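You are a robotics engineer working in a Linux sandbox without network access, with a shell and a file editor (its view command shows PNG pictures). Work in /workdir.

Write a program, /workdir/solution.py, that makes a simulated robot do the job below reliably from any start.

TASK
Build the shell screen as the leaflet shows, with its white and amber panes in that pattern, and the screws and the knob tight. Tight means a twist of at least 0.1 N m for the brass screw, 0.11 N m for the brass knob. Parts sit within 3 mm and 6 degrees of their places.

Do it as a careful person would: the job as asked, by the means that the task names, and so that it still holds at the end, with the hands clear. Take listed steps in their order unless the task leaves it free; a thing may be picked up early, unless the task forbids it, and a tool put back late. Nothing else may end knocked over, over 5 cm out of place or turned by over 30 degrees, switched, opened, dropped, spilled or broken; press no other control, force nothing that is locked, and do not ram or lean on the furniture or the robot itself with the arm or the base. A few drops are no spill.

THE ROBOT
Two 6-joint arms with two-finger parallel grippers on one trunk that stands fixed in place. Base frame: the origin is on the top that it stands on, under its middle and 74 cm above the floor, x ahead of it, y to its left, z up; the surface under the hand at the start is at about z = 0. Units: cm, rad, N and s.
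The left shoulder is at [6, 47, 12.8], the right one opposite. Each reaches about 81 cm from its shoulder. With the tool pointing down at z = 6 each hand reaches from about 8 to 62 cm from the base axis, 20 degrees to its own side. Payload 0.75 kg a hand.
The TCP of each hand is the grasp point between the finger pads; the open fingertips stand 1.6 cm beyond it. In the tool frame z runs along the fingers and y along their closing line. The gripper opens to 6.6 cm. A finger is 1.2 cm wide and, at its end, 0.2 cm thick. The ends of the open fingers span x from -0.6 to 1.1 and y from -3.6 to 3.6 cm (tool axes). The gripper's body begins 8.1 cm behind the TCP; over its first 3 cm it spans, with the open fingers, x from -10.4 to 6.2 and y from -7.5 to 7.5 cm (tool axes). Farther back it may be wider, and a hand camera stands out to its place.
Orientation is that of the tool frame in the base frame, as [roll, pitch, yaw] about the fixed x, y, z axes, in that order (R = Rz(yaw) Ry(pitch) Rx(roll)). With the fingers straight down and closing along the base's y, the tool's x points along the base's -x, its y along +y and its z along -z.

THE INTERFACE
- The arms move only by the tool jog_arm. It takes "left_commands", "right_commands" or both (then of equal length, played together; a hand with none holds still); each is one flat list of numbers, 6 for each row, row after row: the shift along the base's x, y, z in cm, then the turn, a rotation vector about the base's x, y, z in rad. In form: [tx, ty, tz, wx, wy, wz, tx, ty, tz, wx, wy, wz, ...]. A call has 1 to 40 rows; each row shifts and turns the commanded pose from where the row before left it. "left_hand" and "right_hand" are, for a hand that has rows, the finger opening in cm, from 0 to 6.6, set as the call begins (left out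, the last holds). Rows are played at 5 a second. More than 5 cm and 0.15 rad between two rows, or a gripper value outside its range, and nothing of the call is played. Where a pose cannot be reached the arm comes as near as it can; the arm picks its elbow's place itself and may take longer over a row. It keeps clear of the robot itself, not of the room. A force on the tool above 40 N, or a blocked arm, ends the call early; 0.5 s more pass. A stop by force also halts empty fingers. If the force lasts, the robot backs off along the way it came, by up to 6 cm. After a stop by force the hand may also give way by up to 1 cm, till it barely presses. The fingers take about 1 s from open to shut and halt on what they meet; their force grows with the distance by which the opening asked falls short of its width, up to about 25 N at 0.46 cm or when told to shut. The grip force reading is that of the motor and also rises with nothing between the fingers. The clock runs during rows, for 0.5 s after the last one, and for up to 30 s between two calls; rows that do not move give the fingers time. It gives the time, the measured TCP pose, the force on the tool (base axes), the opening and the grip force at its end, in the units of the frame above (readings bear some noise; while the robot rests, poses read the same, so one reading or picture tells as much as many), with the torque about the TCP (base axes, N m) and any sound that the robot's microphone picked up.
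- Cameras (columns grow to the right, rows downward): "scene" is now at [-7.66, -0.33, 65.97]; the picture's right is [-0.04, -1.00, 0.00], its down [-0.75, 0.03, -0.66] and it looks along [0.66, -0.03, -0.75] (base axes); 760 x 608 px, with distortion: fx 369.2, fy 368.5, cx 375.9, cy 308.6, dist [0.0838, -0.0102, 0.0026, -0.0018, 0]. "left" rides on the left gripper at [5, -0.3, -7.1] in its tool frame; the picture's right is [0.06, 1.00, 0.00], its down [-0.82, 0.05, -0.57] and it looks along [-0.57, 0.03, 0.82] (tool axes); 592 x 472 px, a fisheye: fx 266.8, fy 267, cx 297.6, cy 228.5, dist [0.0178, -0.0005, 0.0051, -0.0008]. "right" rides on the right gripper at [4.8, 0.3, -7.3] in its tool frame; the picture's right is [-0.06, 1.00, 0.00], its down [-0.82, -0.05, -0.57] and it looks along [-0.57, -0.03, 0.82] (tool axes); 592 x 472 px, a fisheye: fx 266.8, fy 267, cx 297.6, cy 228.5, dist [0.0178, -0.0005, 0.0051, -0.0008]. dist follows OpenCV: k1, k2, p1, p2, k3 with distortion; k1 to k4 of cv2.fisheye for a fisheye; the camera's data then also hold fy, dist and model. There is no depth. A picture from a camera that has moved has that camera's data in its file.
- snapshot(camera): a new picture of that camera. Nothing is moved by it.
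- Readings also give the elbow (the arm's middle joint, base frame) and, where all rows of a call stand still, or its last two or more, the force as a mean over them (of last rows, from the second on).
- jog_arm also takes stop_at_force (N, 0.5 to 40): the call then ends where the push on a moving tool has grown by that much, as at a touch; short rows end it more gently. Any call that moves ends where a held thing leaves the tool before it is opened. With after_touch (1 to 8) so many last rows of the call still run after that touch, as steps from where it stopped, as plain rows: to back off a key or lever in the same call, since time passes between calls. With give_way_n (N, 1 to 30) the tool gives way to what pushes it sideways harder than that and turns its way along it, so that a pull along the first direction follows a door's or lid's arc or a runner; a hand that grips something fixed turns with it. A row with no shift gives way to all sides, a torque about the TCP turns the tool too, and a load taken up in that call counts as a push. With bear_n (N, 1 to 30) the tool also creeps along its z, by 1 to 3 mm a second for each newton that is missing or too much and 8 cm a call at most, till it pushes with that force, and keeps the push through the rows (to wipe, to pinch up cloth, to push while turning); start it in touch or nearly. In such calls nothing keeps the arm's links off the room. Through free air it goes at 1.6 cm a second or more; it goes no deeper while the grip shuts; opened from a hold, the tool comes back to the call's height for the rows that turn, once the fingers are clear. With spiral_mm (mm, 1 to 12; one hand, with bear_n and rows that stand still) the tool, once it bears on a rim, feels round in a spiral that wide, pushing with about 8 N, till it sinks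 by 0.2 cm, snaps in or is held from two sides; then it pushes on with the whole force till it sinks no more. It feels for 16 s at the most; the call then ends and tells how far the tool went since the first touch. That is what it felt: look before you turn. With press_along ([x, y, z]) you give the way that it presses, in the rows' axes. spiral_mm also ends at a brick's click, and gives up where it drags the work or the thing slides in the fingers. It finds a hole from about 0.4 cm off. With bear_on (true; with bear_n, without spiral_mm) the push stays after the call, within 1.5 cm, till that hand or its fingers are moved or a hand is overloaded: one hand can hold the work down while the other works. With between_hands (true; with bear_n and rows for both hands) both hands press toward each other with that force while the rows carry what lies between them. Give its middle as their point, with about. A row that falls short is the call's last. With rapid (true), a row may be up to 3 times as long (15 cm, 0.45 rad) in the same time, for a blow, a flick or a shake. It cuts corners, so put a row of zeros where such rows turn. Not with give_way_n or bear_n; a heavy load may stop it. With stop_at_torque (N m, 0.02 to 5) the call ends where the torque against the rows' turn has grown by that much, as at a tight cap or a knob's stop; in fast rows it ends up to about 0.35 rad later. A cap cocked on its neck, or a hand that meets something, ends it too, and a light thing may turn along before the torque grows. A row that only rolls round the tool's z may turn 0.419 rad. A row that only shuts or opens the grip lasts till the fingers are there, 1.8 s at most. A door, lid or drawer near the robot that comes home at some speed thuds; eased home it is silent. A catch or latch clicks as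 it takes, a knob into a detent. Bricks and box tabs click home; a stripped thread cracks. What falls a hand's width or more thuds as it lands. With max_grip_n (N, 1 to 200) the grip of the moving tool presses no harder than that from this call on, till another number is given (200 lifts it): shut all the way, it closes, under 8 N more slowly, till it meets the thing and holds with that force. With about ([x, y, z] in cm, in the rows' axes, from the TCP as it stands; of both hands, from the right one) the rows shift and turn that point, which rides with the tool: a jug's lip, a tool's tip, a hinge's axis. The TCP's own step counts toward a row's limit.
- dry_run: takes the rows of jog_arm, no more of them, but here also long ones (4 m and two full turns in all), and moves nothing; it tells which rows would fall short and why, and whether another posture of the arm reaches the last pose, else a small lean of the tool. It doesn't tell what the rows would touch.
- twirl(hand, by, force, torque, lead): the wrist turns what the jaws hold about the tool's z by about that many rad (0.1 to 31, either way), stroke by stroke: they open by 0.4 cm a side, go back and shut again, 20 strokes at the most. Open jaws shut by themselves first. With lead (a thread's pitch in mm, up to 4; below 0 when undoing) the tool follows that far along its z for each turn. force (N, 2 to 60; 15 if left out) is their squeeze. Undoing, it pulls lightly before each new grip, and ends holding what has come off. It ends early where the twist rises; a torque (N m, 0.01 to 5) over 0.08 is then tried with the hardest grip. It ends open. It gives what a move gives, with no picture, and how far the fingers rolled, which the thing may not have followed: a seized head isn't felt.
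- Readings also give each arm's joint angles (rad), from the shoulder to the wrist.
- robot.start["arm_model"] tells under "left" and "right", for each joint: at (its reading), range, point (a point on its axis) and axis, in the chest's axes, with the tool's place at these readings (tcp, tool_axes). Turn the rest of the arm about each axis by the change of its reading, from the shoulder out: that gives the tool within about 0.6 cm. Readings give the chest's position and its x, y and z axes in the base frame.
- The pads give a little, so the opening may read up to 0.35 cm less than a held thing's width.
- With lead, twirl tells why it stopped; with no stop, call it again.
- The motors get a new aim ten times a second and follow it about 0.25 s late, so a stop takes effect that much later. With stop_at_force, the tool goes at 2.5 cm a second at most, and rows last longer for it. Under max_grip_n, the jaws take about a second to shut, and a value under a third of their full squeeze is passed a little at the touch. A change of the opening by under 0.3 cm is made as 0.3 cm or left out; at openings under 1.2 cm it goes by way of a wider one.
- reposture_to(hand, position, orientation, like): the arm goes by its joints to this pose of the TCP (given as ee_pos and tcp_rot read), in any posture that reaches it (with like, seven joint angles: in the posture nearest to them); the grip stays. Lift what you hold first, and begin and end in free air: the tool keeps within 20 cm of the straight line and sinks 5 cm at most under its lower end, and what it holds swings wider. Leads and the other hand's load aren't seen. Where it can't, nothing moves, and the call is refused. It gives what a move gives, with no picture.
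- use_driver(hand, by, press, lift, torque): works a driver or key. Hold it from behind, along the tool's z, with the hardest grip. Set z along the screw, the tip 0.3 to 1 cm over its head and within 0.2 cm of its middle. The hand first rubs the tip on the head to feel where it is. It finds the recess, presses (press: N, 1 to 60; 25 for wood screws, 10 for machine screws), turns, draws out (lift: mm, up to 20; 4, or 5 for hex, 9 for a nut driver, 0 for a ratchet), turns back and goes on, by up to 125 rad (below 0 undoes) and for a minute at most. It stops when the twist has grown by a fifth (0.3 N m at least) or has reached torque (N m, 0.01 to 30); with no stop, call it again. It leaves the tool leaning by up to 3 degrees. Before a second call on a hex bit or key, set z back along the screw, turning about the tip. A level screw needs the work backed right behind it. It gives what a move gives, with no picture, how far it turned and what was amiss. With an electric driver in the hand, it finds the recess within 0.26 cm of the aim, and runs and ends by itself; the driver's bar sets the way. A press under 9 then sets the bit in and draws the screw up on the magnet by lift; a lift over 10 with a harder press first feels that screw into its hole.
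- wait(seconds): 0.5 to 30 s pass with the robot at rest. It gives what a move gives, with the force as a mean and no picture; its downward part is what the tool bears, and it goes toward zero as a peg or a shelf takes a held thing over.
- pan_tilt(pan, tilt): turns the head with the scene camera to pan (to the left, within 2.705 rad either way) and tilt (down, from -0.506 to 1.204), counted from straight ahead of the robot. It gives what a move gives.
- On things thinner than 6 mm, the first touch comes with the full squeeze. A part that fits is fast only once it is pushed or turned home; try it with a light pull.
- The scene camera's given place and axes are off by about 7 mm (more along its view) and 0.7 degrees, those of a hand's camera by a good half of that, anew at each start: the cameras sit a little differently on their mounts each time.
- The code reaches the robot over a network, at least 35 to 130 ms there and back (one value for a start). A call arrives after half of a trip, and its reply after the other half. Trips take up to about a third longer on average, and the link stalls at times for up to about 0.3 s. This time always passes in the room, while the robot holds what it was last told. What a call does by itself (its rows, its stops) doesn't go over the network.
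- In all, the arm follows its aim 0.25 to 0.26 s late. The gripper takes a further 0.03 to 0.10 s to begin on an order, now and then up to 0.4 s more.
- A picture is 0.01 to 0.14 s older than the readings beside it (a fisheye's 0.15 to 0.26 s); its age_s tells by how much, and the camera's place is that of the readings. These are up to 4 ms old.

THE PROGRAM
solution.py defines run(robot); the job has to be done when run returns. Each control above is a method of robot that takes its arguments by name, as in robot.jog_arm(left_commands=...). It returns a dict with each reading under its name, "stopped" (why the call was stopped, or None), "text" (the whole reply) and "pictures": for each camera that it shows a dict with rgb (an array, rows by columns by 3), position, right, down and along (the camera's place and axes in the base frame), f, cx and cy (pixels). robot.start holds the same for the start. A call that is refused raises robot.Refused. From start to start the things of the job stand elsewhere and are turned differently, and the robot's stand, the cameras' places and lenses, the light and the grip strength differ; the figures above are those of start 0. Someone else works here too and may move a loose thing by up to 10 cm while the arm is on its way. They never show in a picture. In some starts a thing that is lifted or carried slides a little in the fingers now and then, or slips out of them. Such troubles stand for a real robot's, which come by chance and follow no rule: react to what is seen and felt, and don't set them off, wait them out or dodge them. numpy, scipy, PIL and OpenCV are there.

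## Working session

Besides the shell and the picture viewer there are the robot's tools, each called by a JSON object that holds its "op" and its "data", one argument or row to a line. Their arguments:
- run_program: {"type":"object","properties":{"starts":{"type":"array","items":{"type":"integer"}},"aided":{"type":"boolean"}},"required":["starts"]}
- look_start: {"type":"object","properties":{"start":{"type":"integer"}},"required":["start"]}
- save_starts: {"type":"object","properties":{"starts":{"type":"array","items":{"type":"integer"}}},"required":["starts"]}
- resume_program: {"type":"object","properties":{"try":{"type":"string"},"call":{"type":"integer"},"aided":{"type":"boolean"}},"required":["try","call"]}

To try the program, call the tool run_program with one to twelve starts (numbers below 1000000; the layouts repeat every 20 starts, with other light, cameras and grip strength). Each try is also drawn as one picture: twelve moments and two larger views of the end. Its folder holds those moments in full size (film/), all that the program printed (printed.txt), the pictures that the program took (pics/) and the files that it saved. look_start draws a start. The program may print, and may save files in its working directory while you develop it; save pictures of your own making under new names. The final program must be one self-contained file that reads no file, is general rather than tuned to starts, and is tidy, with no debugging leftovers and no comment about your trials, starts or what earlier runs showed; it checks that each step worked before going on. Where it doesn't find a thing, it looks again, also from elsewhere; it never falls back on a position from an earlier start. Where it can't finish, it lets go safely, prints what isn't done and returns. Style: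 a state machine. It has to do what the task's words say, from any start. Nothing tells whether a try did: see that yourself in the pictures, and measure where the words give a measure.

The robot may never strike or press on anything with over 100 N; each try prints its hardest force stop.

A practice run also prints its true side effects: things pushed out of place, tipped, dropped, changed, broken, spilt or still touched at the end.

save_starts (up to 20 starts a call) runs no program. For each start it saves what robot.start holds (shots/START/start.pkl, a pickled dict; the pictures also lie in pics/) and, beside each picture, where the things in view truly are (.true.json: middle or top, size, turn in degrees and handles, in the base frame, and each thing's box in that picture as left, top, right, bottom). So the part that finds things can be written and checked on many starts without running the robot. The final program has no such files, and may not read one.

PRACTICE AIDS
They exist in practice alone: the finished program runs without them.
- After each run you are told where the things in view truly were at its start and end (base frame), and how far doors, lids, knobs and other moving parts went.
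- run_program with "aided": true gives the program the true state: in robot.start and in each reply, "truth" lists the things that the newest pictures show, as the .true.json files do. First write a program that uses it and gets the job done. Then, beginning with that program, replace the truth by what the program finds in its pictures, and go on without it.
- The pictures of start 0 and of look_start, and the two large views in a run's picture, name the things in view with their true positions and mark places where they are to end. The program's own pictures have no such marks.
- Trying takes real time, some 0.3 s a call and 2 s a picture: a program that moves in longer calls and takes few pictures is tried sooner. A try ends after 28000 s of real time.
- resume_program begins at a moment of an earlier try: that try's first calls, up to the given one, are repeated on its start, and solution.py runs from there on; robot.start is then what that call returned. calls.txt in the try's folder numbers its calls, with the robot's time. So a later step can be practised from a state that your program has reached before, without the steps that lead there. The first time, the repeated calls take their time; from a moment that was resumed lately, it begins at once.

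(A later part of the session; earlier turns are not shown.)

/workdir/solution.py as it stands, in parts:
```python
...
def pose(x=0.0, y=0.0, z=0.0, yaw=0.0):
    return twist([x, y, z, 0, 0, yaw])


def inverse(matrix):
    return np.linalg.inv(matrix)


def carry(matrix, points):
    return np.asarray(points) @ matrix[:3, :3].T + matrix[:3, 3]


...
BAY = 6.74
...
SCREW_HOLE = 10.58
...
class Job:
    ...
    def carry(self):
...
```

{"op": "run_program", "data": {
  "starts": [84,86,91,93]
}}

```text
start 84: the program ran to its end; ended at 1888 s after 886 calls; force stops 0; side effects: none; picture: runs/065_start84/film.png
truly, at the start (base frame, cm): screen frame middle [33.6, -1.0, 8.4], turned 93.0 degrees; white pane middle [24.1, 31.7, 3.4], turned -92.0 degrees; amber pane middle [36.0, 31.3, 3.4], turned -92.0 degrees; white pane middle [28.1, 31.5, 3.4], turned -92.0 degrees; amber pane middle [40.0, 31.2, 3.4], turned -92.0 degrees; white pane middle [32.0, 31.4, 3.4], turned -92.0 degrees; amber pane middle [44.0, 31.1, 3.4], turned -92.0 degrees; grooved post middle [27.7, 20.5, 8.3], turned -92.0 degrees; grooved post middle [39.7, 20.2, 8.3], turned -92.0 degrees; cross bar middle [34.9, -32.5, 1.2], turned -82.0 degrees; cross bar middle [30.2, -32.9, 1.2], turned -91.0 degrees; cross bar middle [25.4, -33.2, 1.2], turned -84.0 degrees; top rail middle [32.4, -25.9, 1.9], turned 4.0 degrees; brass screw middle [42.9, -38.1, 1.4], turned -86.0 degrees; brass screw middle [43.2, -41.6, 1.4], turned -86.0 degrees; brass knob middle [41.9, -32.0, 1.8], turned -86.0 degrees
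truly, at the end (base frame, cm): screen frame middle [23.3, -4.7, 8.4], turned 160.0 degrees; white pane middle [29.5, -6.9, 6.0], turned -20.0 degrees; amber pane middle [29.6, -6.9, 13.6], turned -20.0 degrees; white pane middle [17.0, -2.5, 6.0], turned -20.0 degrees; amber pane middle [17.0, -2.4, 13.6], turned -20.0 degrees; white pane middle [23.3, -4.7, 13.6], turned -20.0 degrees; amber pane middle [23.3, -4.7, 6.0], turned -20.0 degrees; grooved post middle [20.1, -3.5, 8.9], turned -20.0 degrees; grooved post middle [26.4, -5.8, 8.9], turned -20.0 degrees; cross bar middle [29.6, -6.9, 9.8], turned 159.0 degrees; cross bar middle [17.0, -2.4, 9.8], turned 161.0 degrees; cross bar middle [23.3, -4.7, 9.8], turned 160.0 degrees; top rail middle [23.4, -4.7, 17.6], turned -20.0 degrees; brass screw middle [33.2, -8.3, 17.2], turned 37.0 degrees; brass screw middle [13.4, -1.1, 17.2], turned 41.0 degrees; brass knob middle [23.4, -4.7, 19.2], turned -127.0 degrees
FASTEN: the frame is not where it was

start 86: the program ran to its end; ended at 1888 s after 832 calls; force stops 0; side effects: none; picture: runs/065_start86/film.png
truly, at the start (base frame, cm): screen frame middle [29.4, -2.1, 8.4], turned -46.0 degrees; white pane middle [23.0, 31.5, 3.4], turned -90.0 degrees; amber pane middle [35.0, 31.5, 3.4], turned -90.0 degrees; white pane middle [27.0, 31.5, 3.4], turned -90.0 degrees; amber pane middle [39.0, 31.5, 3.4], turned -90.0 degrees; white pane middle [31.0, 31.5, 3.4], turned -90.0 degrees; amber pane middle [43.0, 31.5, 3.4], turned -90.0 degrees; grooved post middle [27.0, 20.5, 8.3], turned -90.0 degrees; grooved post middle [39.0, 20.5, 8.3], turned -90.0 degrees; cross bar middle [34.8, -30.1, 1.2], turned -85.0 degrees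; cross bar middle [30.0, -30.2, 1.2], turned -94.0 degrees; cross bar middle [25.2, -30.3, 1.2], turned -87.0 degrees; top rail middle [32.7, -23.4, 1.9], turned 1.0 degrees; brass screw middle [42.4, -36.2, 1.4], turned -89.0 degrees; brass screw middle [42.5, -39.7, 1.4], turned -89.0 degrees; brass knob middle [41.8, -30.0, 1.8], turned -89.0 degrees
truly, at the end (base frame, cm): screen frame middle [23.9, -3.2, 8.4], turned -15.0 degrees; white pane middle [17.5, -1.6, 6.0], turned -15.0 degrees; amber pane middle [17.5, -1.6, 13.6], turned -15.0 degrees; white pane middle [30.4, -4.9, 6.0], turned -14.0 degrees; amber pane middle [30.3, -4.9, 13.6], turned -15.0 degrees; white pane middle [23.9, -3.2, 13.6], turned -15.0 degrees; amber pane middle [23.9, -3.2, 6.0], turned -15.0 degrees; grooved post middle [20.7, -2.4, 8.9], turned -15.0 degrees; grooved post middle [27.1, -4.1, 8.9], turned -15.0 degrees; cross bar middle [30.3, -4.9, 9.8], turned 165.0 degrees; cross bar middle [23.9, -3.2, 9.8], turned 165.0 degrees; cross bar middle [17.5, -1.6, 9.8], turned 165.0 degrees; top rail middle [24.0, -3.2, 17.6], turned -15.0 degrees; brass screw middle [34.1, -5.9, 17.2], turned 42.0 degrees; brass screw middle [13.7, -0.5, 17.2], turned 34.0 degrees; brass knob middle [24.0, -3.2, 19.2], turned -141.0 degrees
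GRASP: the cross bar is gone

start 91: the program ran to its end; ended at 1792 s after 828 calls; force stops 0; side effects: none; picture: runs/065_start91/film.png
truly, at the start (base frame, cm): screen frame middle [35.5, 2.2, 8.4], turned -20.0 degrees; white pane middle [24.3, 31.6, 3.4], turned -92.0 degrees; amber pane middle [36.2, 31.1, 3.4], turned -92.0 degrees; white pane middle [28.3, 31.4, 3.4], turned -92.0 degrees; amber pane middle [40.2, 31.0, 3.4], turned -92.0 degrees; white pane middle [32.2, 31.3, 3.4], turned -92.0 degrees; amber pane middle [44.2, 30.8, 3.4], turned -92.0 degrees; grooved post middle [27.8, 20.5, 8.3], turned -92.0 degrees; grooved post middle [39.8, 20.0, 8.3], turned -92.0 degrees; cross bar middle [35.1, -33.5, 1.2], turned -89.0 degrees; cross bar middle [30.3, -33.2, 1.2], turned -98.0 degrees; cross bar middle [25.5, -32.9, 1.2], turned -91.0 degrees; top rail middle [33.5, -26.6, 1.9], turned -3.0 degrees; brass screw middle [42.2, -40.1, 1.4], turned -93.0 degrees; brass screw middle [42.0, -43.6, 1.4], turned -93.0 degrees; brass knob middle [42.1, -33.9, 1.8], turned -93.0 degrees
truly, at the end (base frame, cm): screen frame middle [23.5, -3.2, 8.4], turned -14.0 degrees; white pane middle [17.1, -1.5, 6.0], turned -14.0 degrees; amber pane middle [30.0, -4.8, 13.6], turned -14.0 degrees; white pane middle [23.6, -3.2, 13.6], turned -14.0 degrees; amber pane middle [17.1, -1.6, 13.6], turned -14.0 degrees; white pane middle [30.0, -4.9, 6.0], turned -14.0 degrees; amber pane middle [23.5, -3.2, 6.0], turned -14.0 degrees; grooved post middle [20.3, -2.4, 8.9], turned -14.0 degrees; grooved post middle [26.8, -4.0, 8.9], turned -14.0 degrees; cross bar middle [23.6, -3.2, 9.8], turned 166.0 degrees; cross bar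 middle [30.0, -4.9, 9.8], turned 166.0 degrees; cross bar middle [17.1, -1.5, 9.8], turned 166.0 degrees; top rail middle [23.6, -3.2, 17.6], turned -14.0 degrees; brass screw middle [33.8, -5.8, 17.2], turned 45.0 degrees; brass screw middle [13.3, -0.6, 17.2], turned 47.0 degrees; brass knob middle [23.6, -3.2, 19.2], turned -127.0 degrees

start 93: the program ran to its end; ended at 1874 s after 900 calls; force stops 0; side effects: none; picture: runs/065_start93/film.png
truly, at the start (base frame, cm): screen frame middle [29.8, -5.3, 8.4], turned 168.0 degrees; white pane middle [22.0, 29.2, 3.4], turned -87.0 degrees; amber pane middle [34.0, 29.8, 3.4], turned -87.0 degrees; white pane middle [26.0, 29.4, 3.4], turned -87.0 degrees; amber pane middle [38.0, 30.0, 3.4], turned -87.0 degrees; white pane middle [30.0, 29.6, 3.4], turned -87.0 degrees; amber pane middle [42.0, 30.1, 3.4], turned -87.0 degrees; grooved post middle [26.6, 18.4, 8.3], turned -87.0 degrees; grooved post middle [38.6, 19.0, 8.3], turned -87.0 degrees; cross bar middle [34.7, -31.1, 1.2], turned -81.0 degrees; cross bar middle [29.9, -31.5, 1.2], turned -90.0 degrees; cross bar middle [25.1, -32.0, 1.2], turned -83.0 degrees; top rail middle [32.1, -24.5, 1.9], turned 5.0 degrees; brass screw middle [42.7, -36.6, 1.4], turned -85.0 degrees; brass screw middle [43.0, -40.1, 1.4], turned -85.0 degrees; brass knob middle [41.7, -30.5, 1.8], turned -85.0 degrees
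truly, at the end (base frame, cm): screen frame middle [22.8, -2.8, 8.4], turned 163.0 degrees; white pane middle [29.2, -4.7, 6.0], turned -16.0 degrees; amber pane middle [16.5, -0.8, 13.6], turned -16.0 degrees; white pane middle [16.4, -0.8, 6.0], turned -18.0 degrees; amber pane middle [22.8, -2.8, 6.0], turned -17.0 degrees; white pane middle [22.8, -2.7, 13.6], turned -17.0 degrees; amber pane middle [29.2, -4.7, 13.6], turned -18.0 degrees; grooved post middle [19.6, -1.8, 8.9], turned -17.0 degrees; grooved post middle [26.0, -3.8, 8.9], turned -17.0 degrees; cross bar middle [16.4, -0.9, 9.8], turned 163.0 degrees; cross bar middle [22.8, -2.8, 9.8], turned 163.0 degrees; cross bar middle [29.2, -4.7, 9.8], turned 163.0 degrees; top rail middle [22.8, -2.7, 17.6], turned -17.0 degrees; brass screw middle [32.9, -5.9, 17.2], turned 45.0 degrees; brass screw middle [12.7, 0.3, 17.2], turned 38.0 degrees; brass knob middle [22.8, -2.7, 19.2], turned -124.0 degrees
```

```bash
cd /workdir; for r in runs/065_*; do echo "== $r"; cat $r/printed.txt; ls $r $r/film | tr '\n' ' '; echo; grep -c . $r/calls.txt; grep -n "use_driver\|twirl\|stop_at_torque" $r/calls.txt | tail -8 | cut -c1-260; done; cmp solution.py tmp/final_a.py && echo same
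```

```text
== runs/065_start84
FASTEN: the frame is not where it was
runs/065_start84: calls.txt film film.png pics printed.txt solution.py  runs/065_start84/film: 00_0s.png 01_112s.png 02_243s.png 03_462s.png 04_600s.png 05_779s.png 06_984s.png 07_1063s.png 08_1241s.png 09_1451s.png 10_1653s.png 11_1888s.png 
886
== runs/065_start86
GRASP: the cross bar is gone
runs/065_start86: calls.txt film film.png pics printed.txt solution.py  runs/065_start86/film: 00_0s.png 01_91s.png 02_246s.png 03_443s.png 04_578s.png 05_745s.png 06_931s.png 07_1025s.png 08_1204s.png 09_1370s.png 10_1658s.png 11_1888s.png 
832
== runs/065_start91
runs/065_start91: calls.txt film film.png pics printed.txt solution.py  runs/065_start91/film: 00_0s.png 01_108s.png 02_232s.png 03_433s.png 04_565s.png 05_736s.png 06_936s.png 07_988s.png 08_1180s.png 09_1376s.png 10_1570s.png 11_1792s.png 
828
== runs/065_start93
runs/065_start93: calls.txt film film.png pics printed.txt solution.py  runs/065_start93/film: 00_0s.png 01_103s.png 02_234s.png 03_443s.png 04_581s.png 05_755s.png 06_961s.png 07_1078s.png 08_1231s.png 09_1414s.png 10_1604s.png 11_1874s.png 
900
same
```

View /workdir/runs/065_start84/film.png

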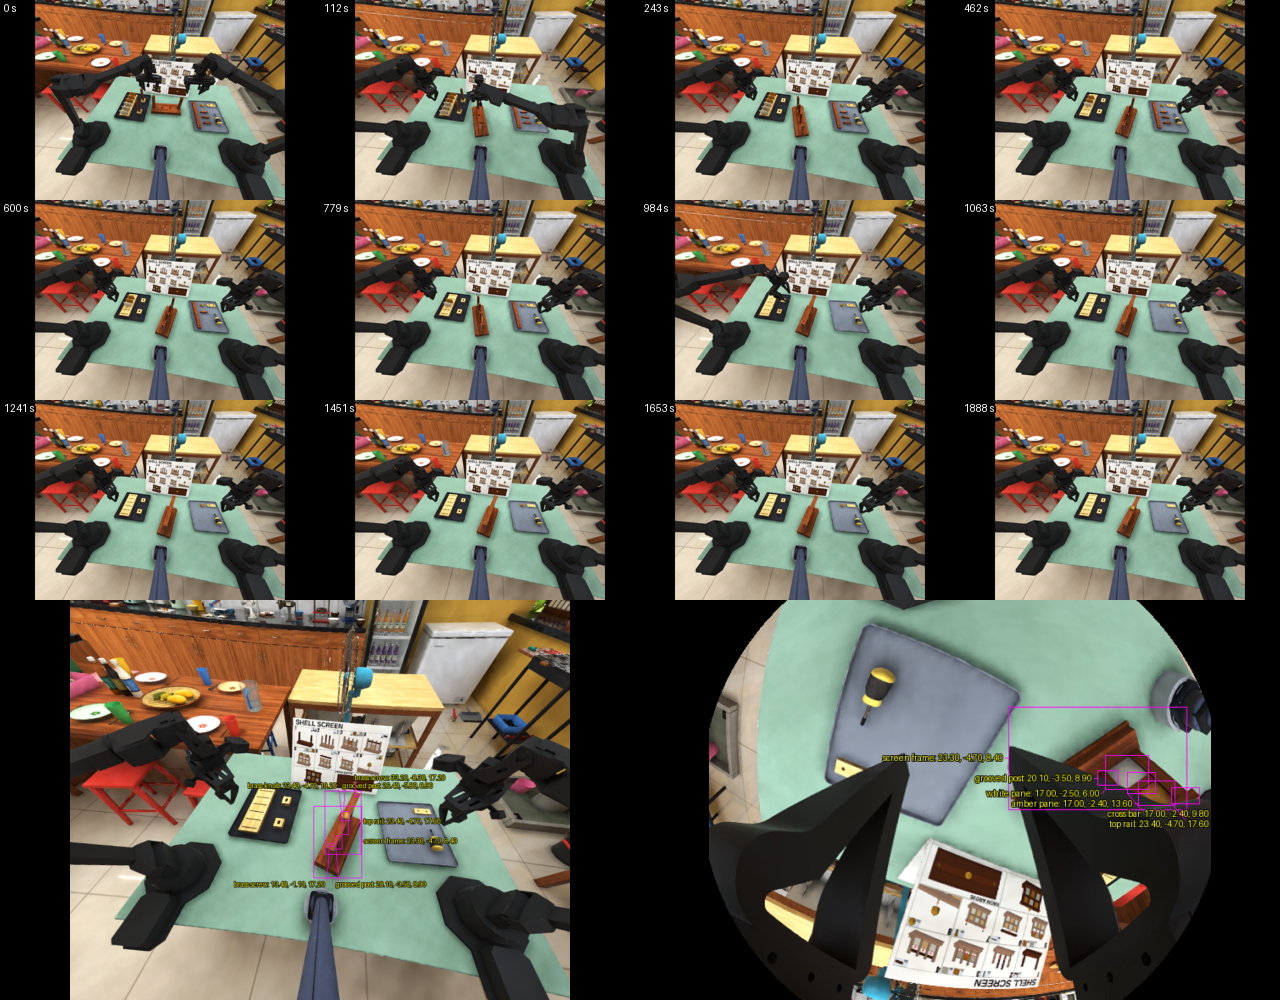

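View /workdir/runs/065_start86/film.png

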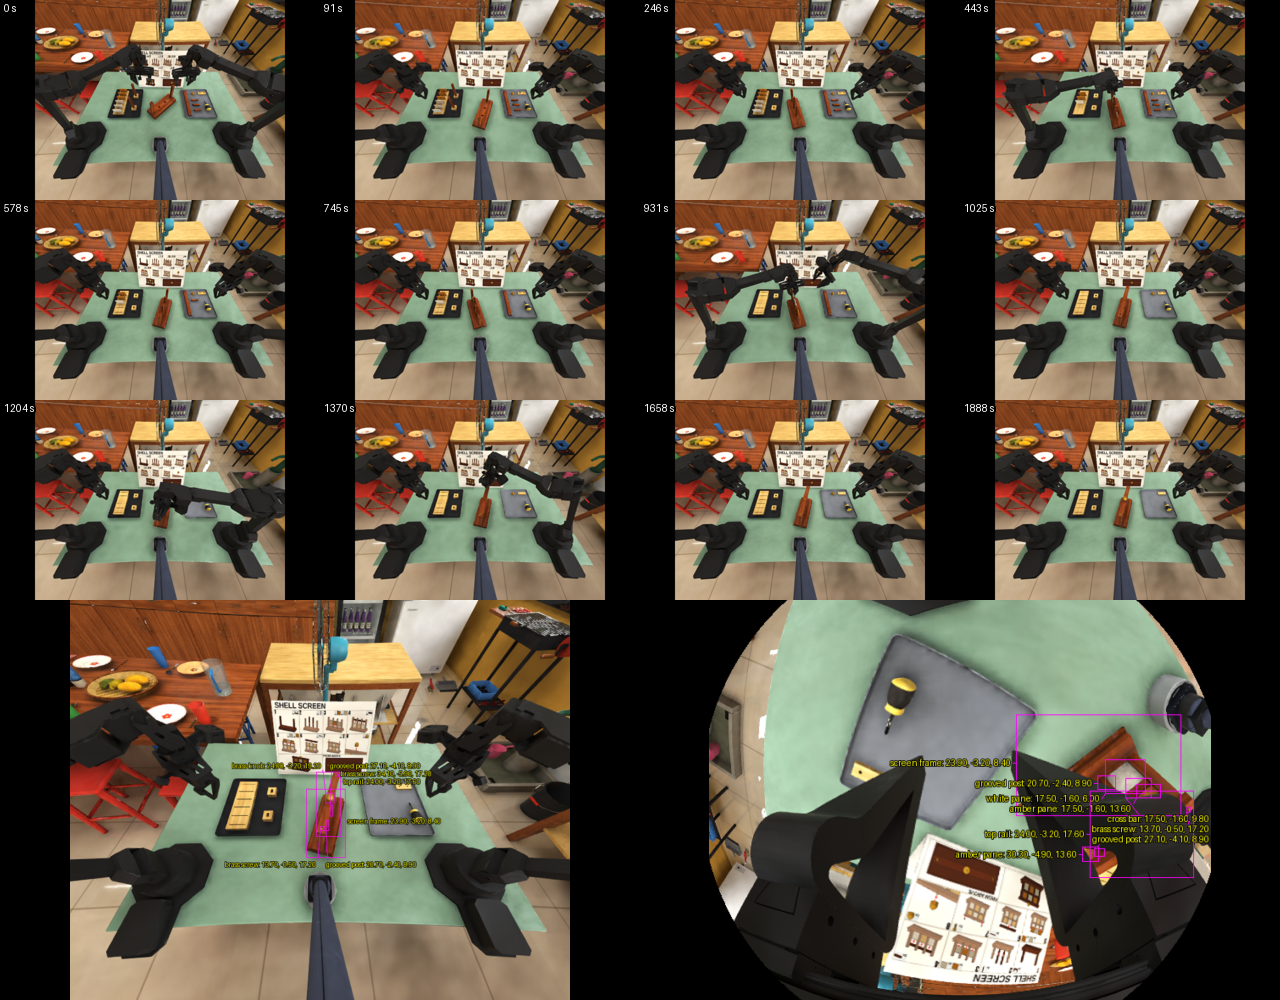

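View /workdir/runs/065_start91/film.png

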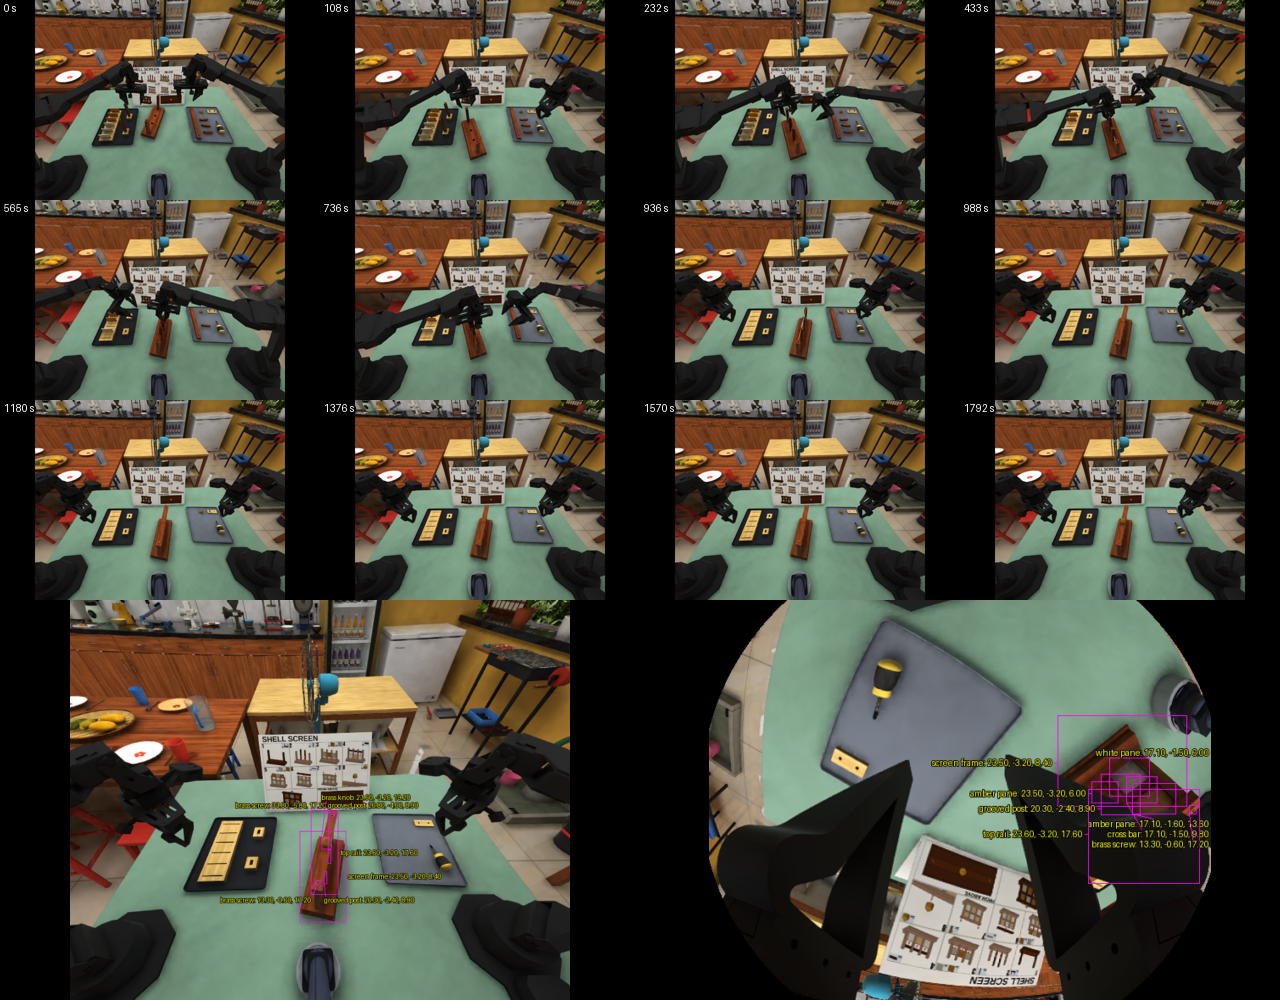

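View /workdir/runs/065_start93/film.png

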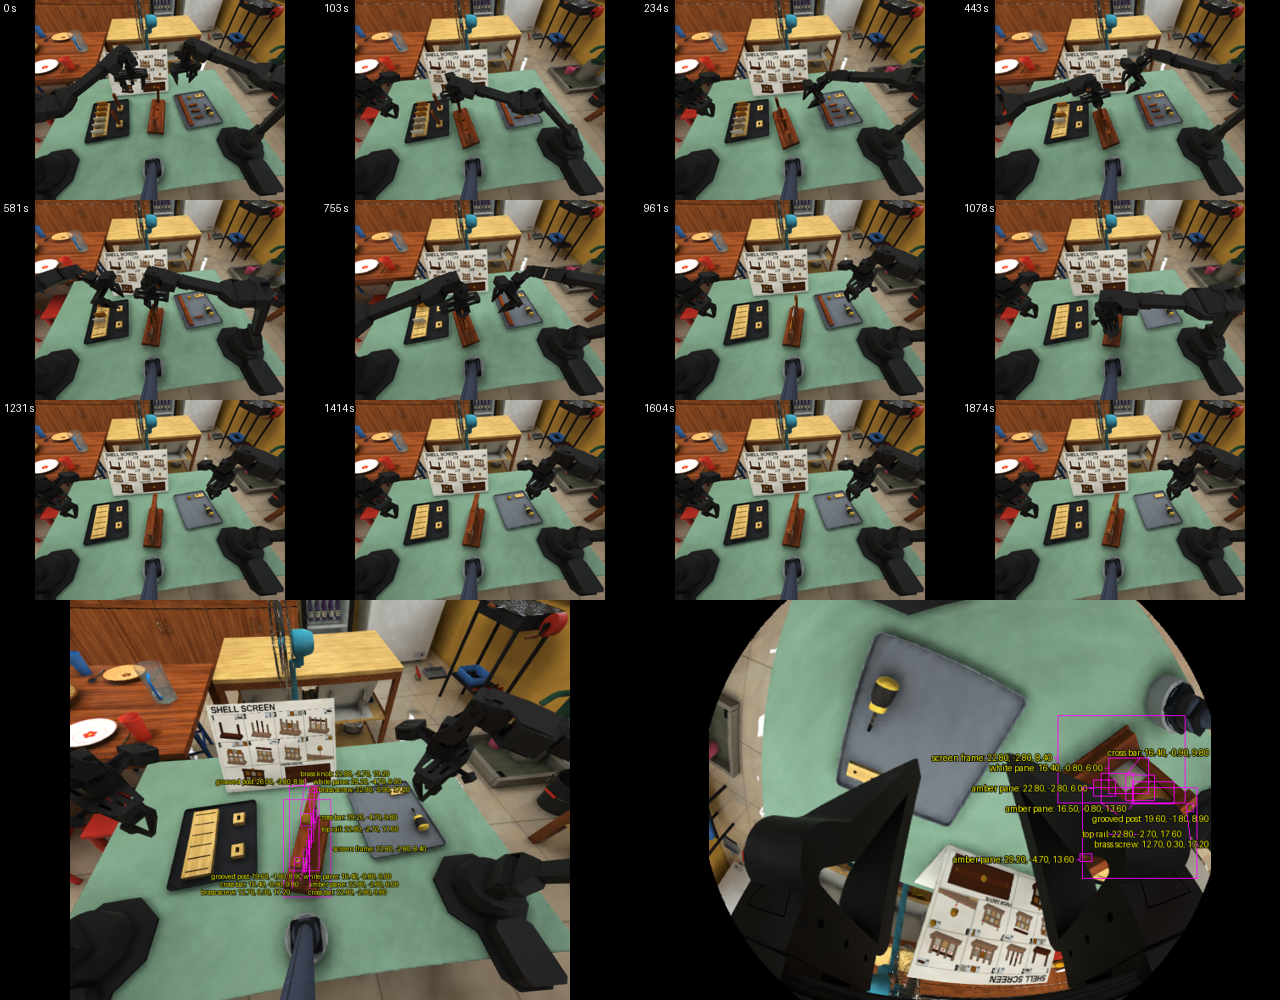

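```bash
cd /workdir && python3 - <<'EOF'
import numpy as np
E={84:((23.3,-4.7,160),dict(W=[(29.5,-6.9,6.0,-20),(17.0,-2.5,6.0,-20),(23.3,-4.7,13.6,-20)],A=[(29.6,-6.9,13.6,-20),(17.0,-2.4,13.6,-20),(23.3,-4.7,6.0,-20)],P=[(20.1,-3.5,8.9,-20),(26.4,-5.8,8.9,-20)],B=[(29.6,-6.9,9.8,159),(17.0,-2.4,9.8,161),(23.3,-4.7,9.8,160)],R=[(23.4,-4.7,17.6,-20)],S=[(33.2,-8.3,17.2,37),(13.4,-1.1,17.2,41)],K=[(23.4,-4.7,19.2,-127)])),
86:((23.9,-3.2,-15),dict(W=[(17.5,-1.6,6.0,-15),(30.4,-4.9,6.0,-14),(23.9,-3.2,13.6,-15)],A=[(17.5,-1.6,13.6,-15),(30.3,-4.9,13.6,-15),(23.9,-3.2,6.0,-15)],P=[(20.7,-2.4,8.9,-15),(27.1,-4.1,8.9,-15)],B=[(30.3,-4.9,9.8,165),(23.9,-3.2,9.8,165),(17.5,-1.6,9.8,165)],R=[(24.0,-3.2,17.6,-15)],S=[(34.1,-5.9,17.2,42),(13.7,-0.5,17.2,34)],K=[(24.0,-3.2,19.2,-141)])),
91:((23.5,-3.2,-14),dict(W=[(17.1,-1.5,6.0,-14),(23.6,-3.2,13.6,-14),(30.0,-4.9,6.0,-14)],A=[(30.0,-4.8,13.6,-14),(17.1,-1.6,13.6,-14),(23.5,-3.2,6.0,-14)],P=[(20.3,-2.4,8.9,-14),(26.8,-4.0,8.9,-14)],B=[(23.6,-3.2,9.8,166),(30.0,-4.9,9.8,166),(17.1,-1.5,9.8,166)],R=[(23.6,-3.2,17.6,-14)],S=[(33.8,-5.8,17.2,45),(13.3,-0.6,17.2,47)],K=[(23.6,-3.2,19.2,-127)])),
93:((22.8,-2.8,163),dict(W=[(29.2,-4.7,6.0,-16),(16.4,-0.8,6.0,-18),(22.8,-2.7,13.6,-17)],A=[(16.5,-0.8,13.6,-16),(22.8,-2.8,6.0,-17),(29.2,-4.7,13.6,-18)],P=[(19.6,-1.8,8.9,-17),(26.0,-3.8,8.9,-17)],B=[(16.4,-0.9,9.8,163),(22.8,-2.8,9.8,163),(29.2,-4.7,9.8,163)],R=[(22.8,-2.7,17.6,-17)],S=[(32.9,-5.9,17.2,45),(12.7,0.3,17.2,38)],K=[(22.8,-2.7,19.2,-124)]))}
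exec(open('solution.py').read())
G=dict(W=[(-BAY,6),(BAY,6),(0,13.6)],A=[(-BAY,13.6),(BAY,13.6),(0,6)],P=[(-BAY/2,8.9),(BAY/2,8.9)],B=[(x,9.8) for x in(-BAY,0,BAY)],R=[(0,17.6)],S=[(-SCREW_HOLE,17.2),(SCREW_HOLE,17.2)],K=[(0,19.2)])
for s,((x,y,a),parts) in E.items():
    inv=inverse(pose(x,y,0,np.radians(a))); d=t=0
    for k,v in parts.items():
        L=np.array([carry(inv,p[:3]) for p in v])
        d=max(d,*[np.linalg.norm(L-(gx,0,gz),axis=1).min() for gx,gz in G[k]])
        if k not in 'SK': t=max(t,*[abs((p[3]-a+90)%180-90) for p in v])
    print(s,f'worst {10*d:.1f} mm, {t} deg')
EOF
for r in runs/065_*; do cmp solution.py $r/solution.py && echo same; done; grep -n "#" solution.py | grep -v "# -----" | cut -c1-150; grep -n "print(" solution.py; grep -n "^import\|^from" solution.py
```

```text
84 worst 1.7 mm, 1 deg
86 worst 1.8 mm, 1 deg
91 worst 1.6 mm, 0 deg
93 worst 1.5 mm, 1 deg
same
same
same
same
26:# Rigid motions
108:# Models of the things, as convex pieces. The origin is under the middle, x runs lengthwise.
177:# One finger in the tool frame, y counted from its pad: its outline as the hand camera sees it,
178:# and hulls of all that it hides.
237:# Vision
572:# Arms
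929:# The parts and the leaflet's steps
932:# What a search looks for, its model (none for the part itself), the places on it for parts,
933:# and the turns to try where its footprint does not tell them apart.
935:# grip: the hand's pose at the part's place. thickness: the part's size between the fingers.
936:# symmetry: how many turns about the vertical leave it the same. entry: the height of its foot where it
937:# first meets the screen. twist: N m at which turning ends. lying: the pose of its model at its place.
997:# The ways in which each part may lie after a fall, each of them also raised or tilted.
1011:# Only the right hand reaches the screwdriver's place, so the left one takes it by the shaft and hands it over.
1031:# The job
1057:# Leans of the hand about its fingertips, sideways and forwards.
1060:# Where the frame may stand for the left arm, the best first: its near post's x and y, and its yaw.
958:    return Stand(Footprint(length, width, height, PINE), Shape([top], [sides]), *layout)
968:CROSS_BAR = Kind("cross bar", "right", BAR, Stand(Footprint(5.4, 1.4, 1.55, WOOD)),
970:TOP_RAIL = Kind("top rail", "right", RAIL, Stand(Footprint(24.1, 2.5, 1.7, WOOD)),
973:BRASS_KNOB = Kind("knob", "right", KNOB, Stand(Footprint(2.4, 2.4, 2.0, BRASS)),
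975:SCREWDRIVER = Kind("screwdriver", "right", DRIVER, Stand(Footprint(5.4, 3.2, 3.0, HANDLE), turns=turns(2)),
987:    stand = Stand(Footprint(*size, kind.pieces[0][1]), turns=turns(looks))
994:    return kind._replace(stand=Stand(Footprint(*size, kind.pieces[0][1]), turns=turns(4)[:looks]))
1174:                print(f"{state.name}: {trouble}")
1181:            print("Not done:", ", ".join(f"{step.deed} {step.kind.name}" for step in LEAFLET[self.done:]))
1245:            for guess in [last, *scan(view, Footprint(24.5, 9.2, 2.9, WOOD), 0, (8, 52, -24, 24), 2)]:
10:import itertools
11:from collections import namedtuple
12:from enum import Enum
14:import cv2
15:import numpy as np
16:from scipy.linalg import block_diag
17:from scipy.spatial import ConvexHull
18:from scipy.spatial.transform import Rotation
```

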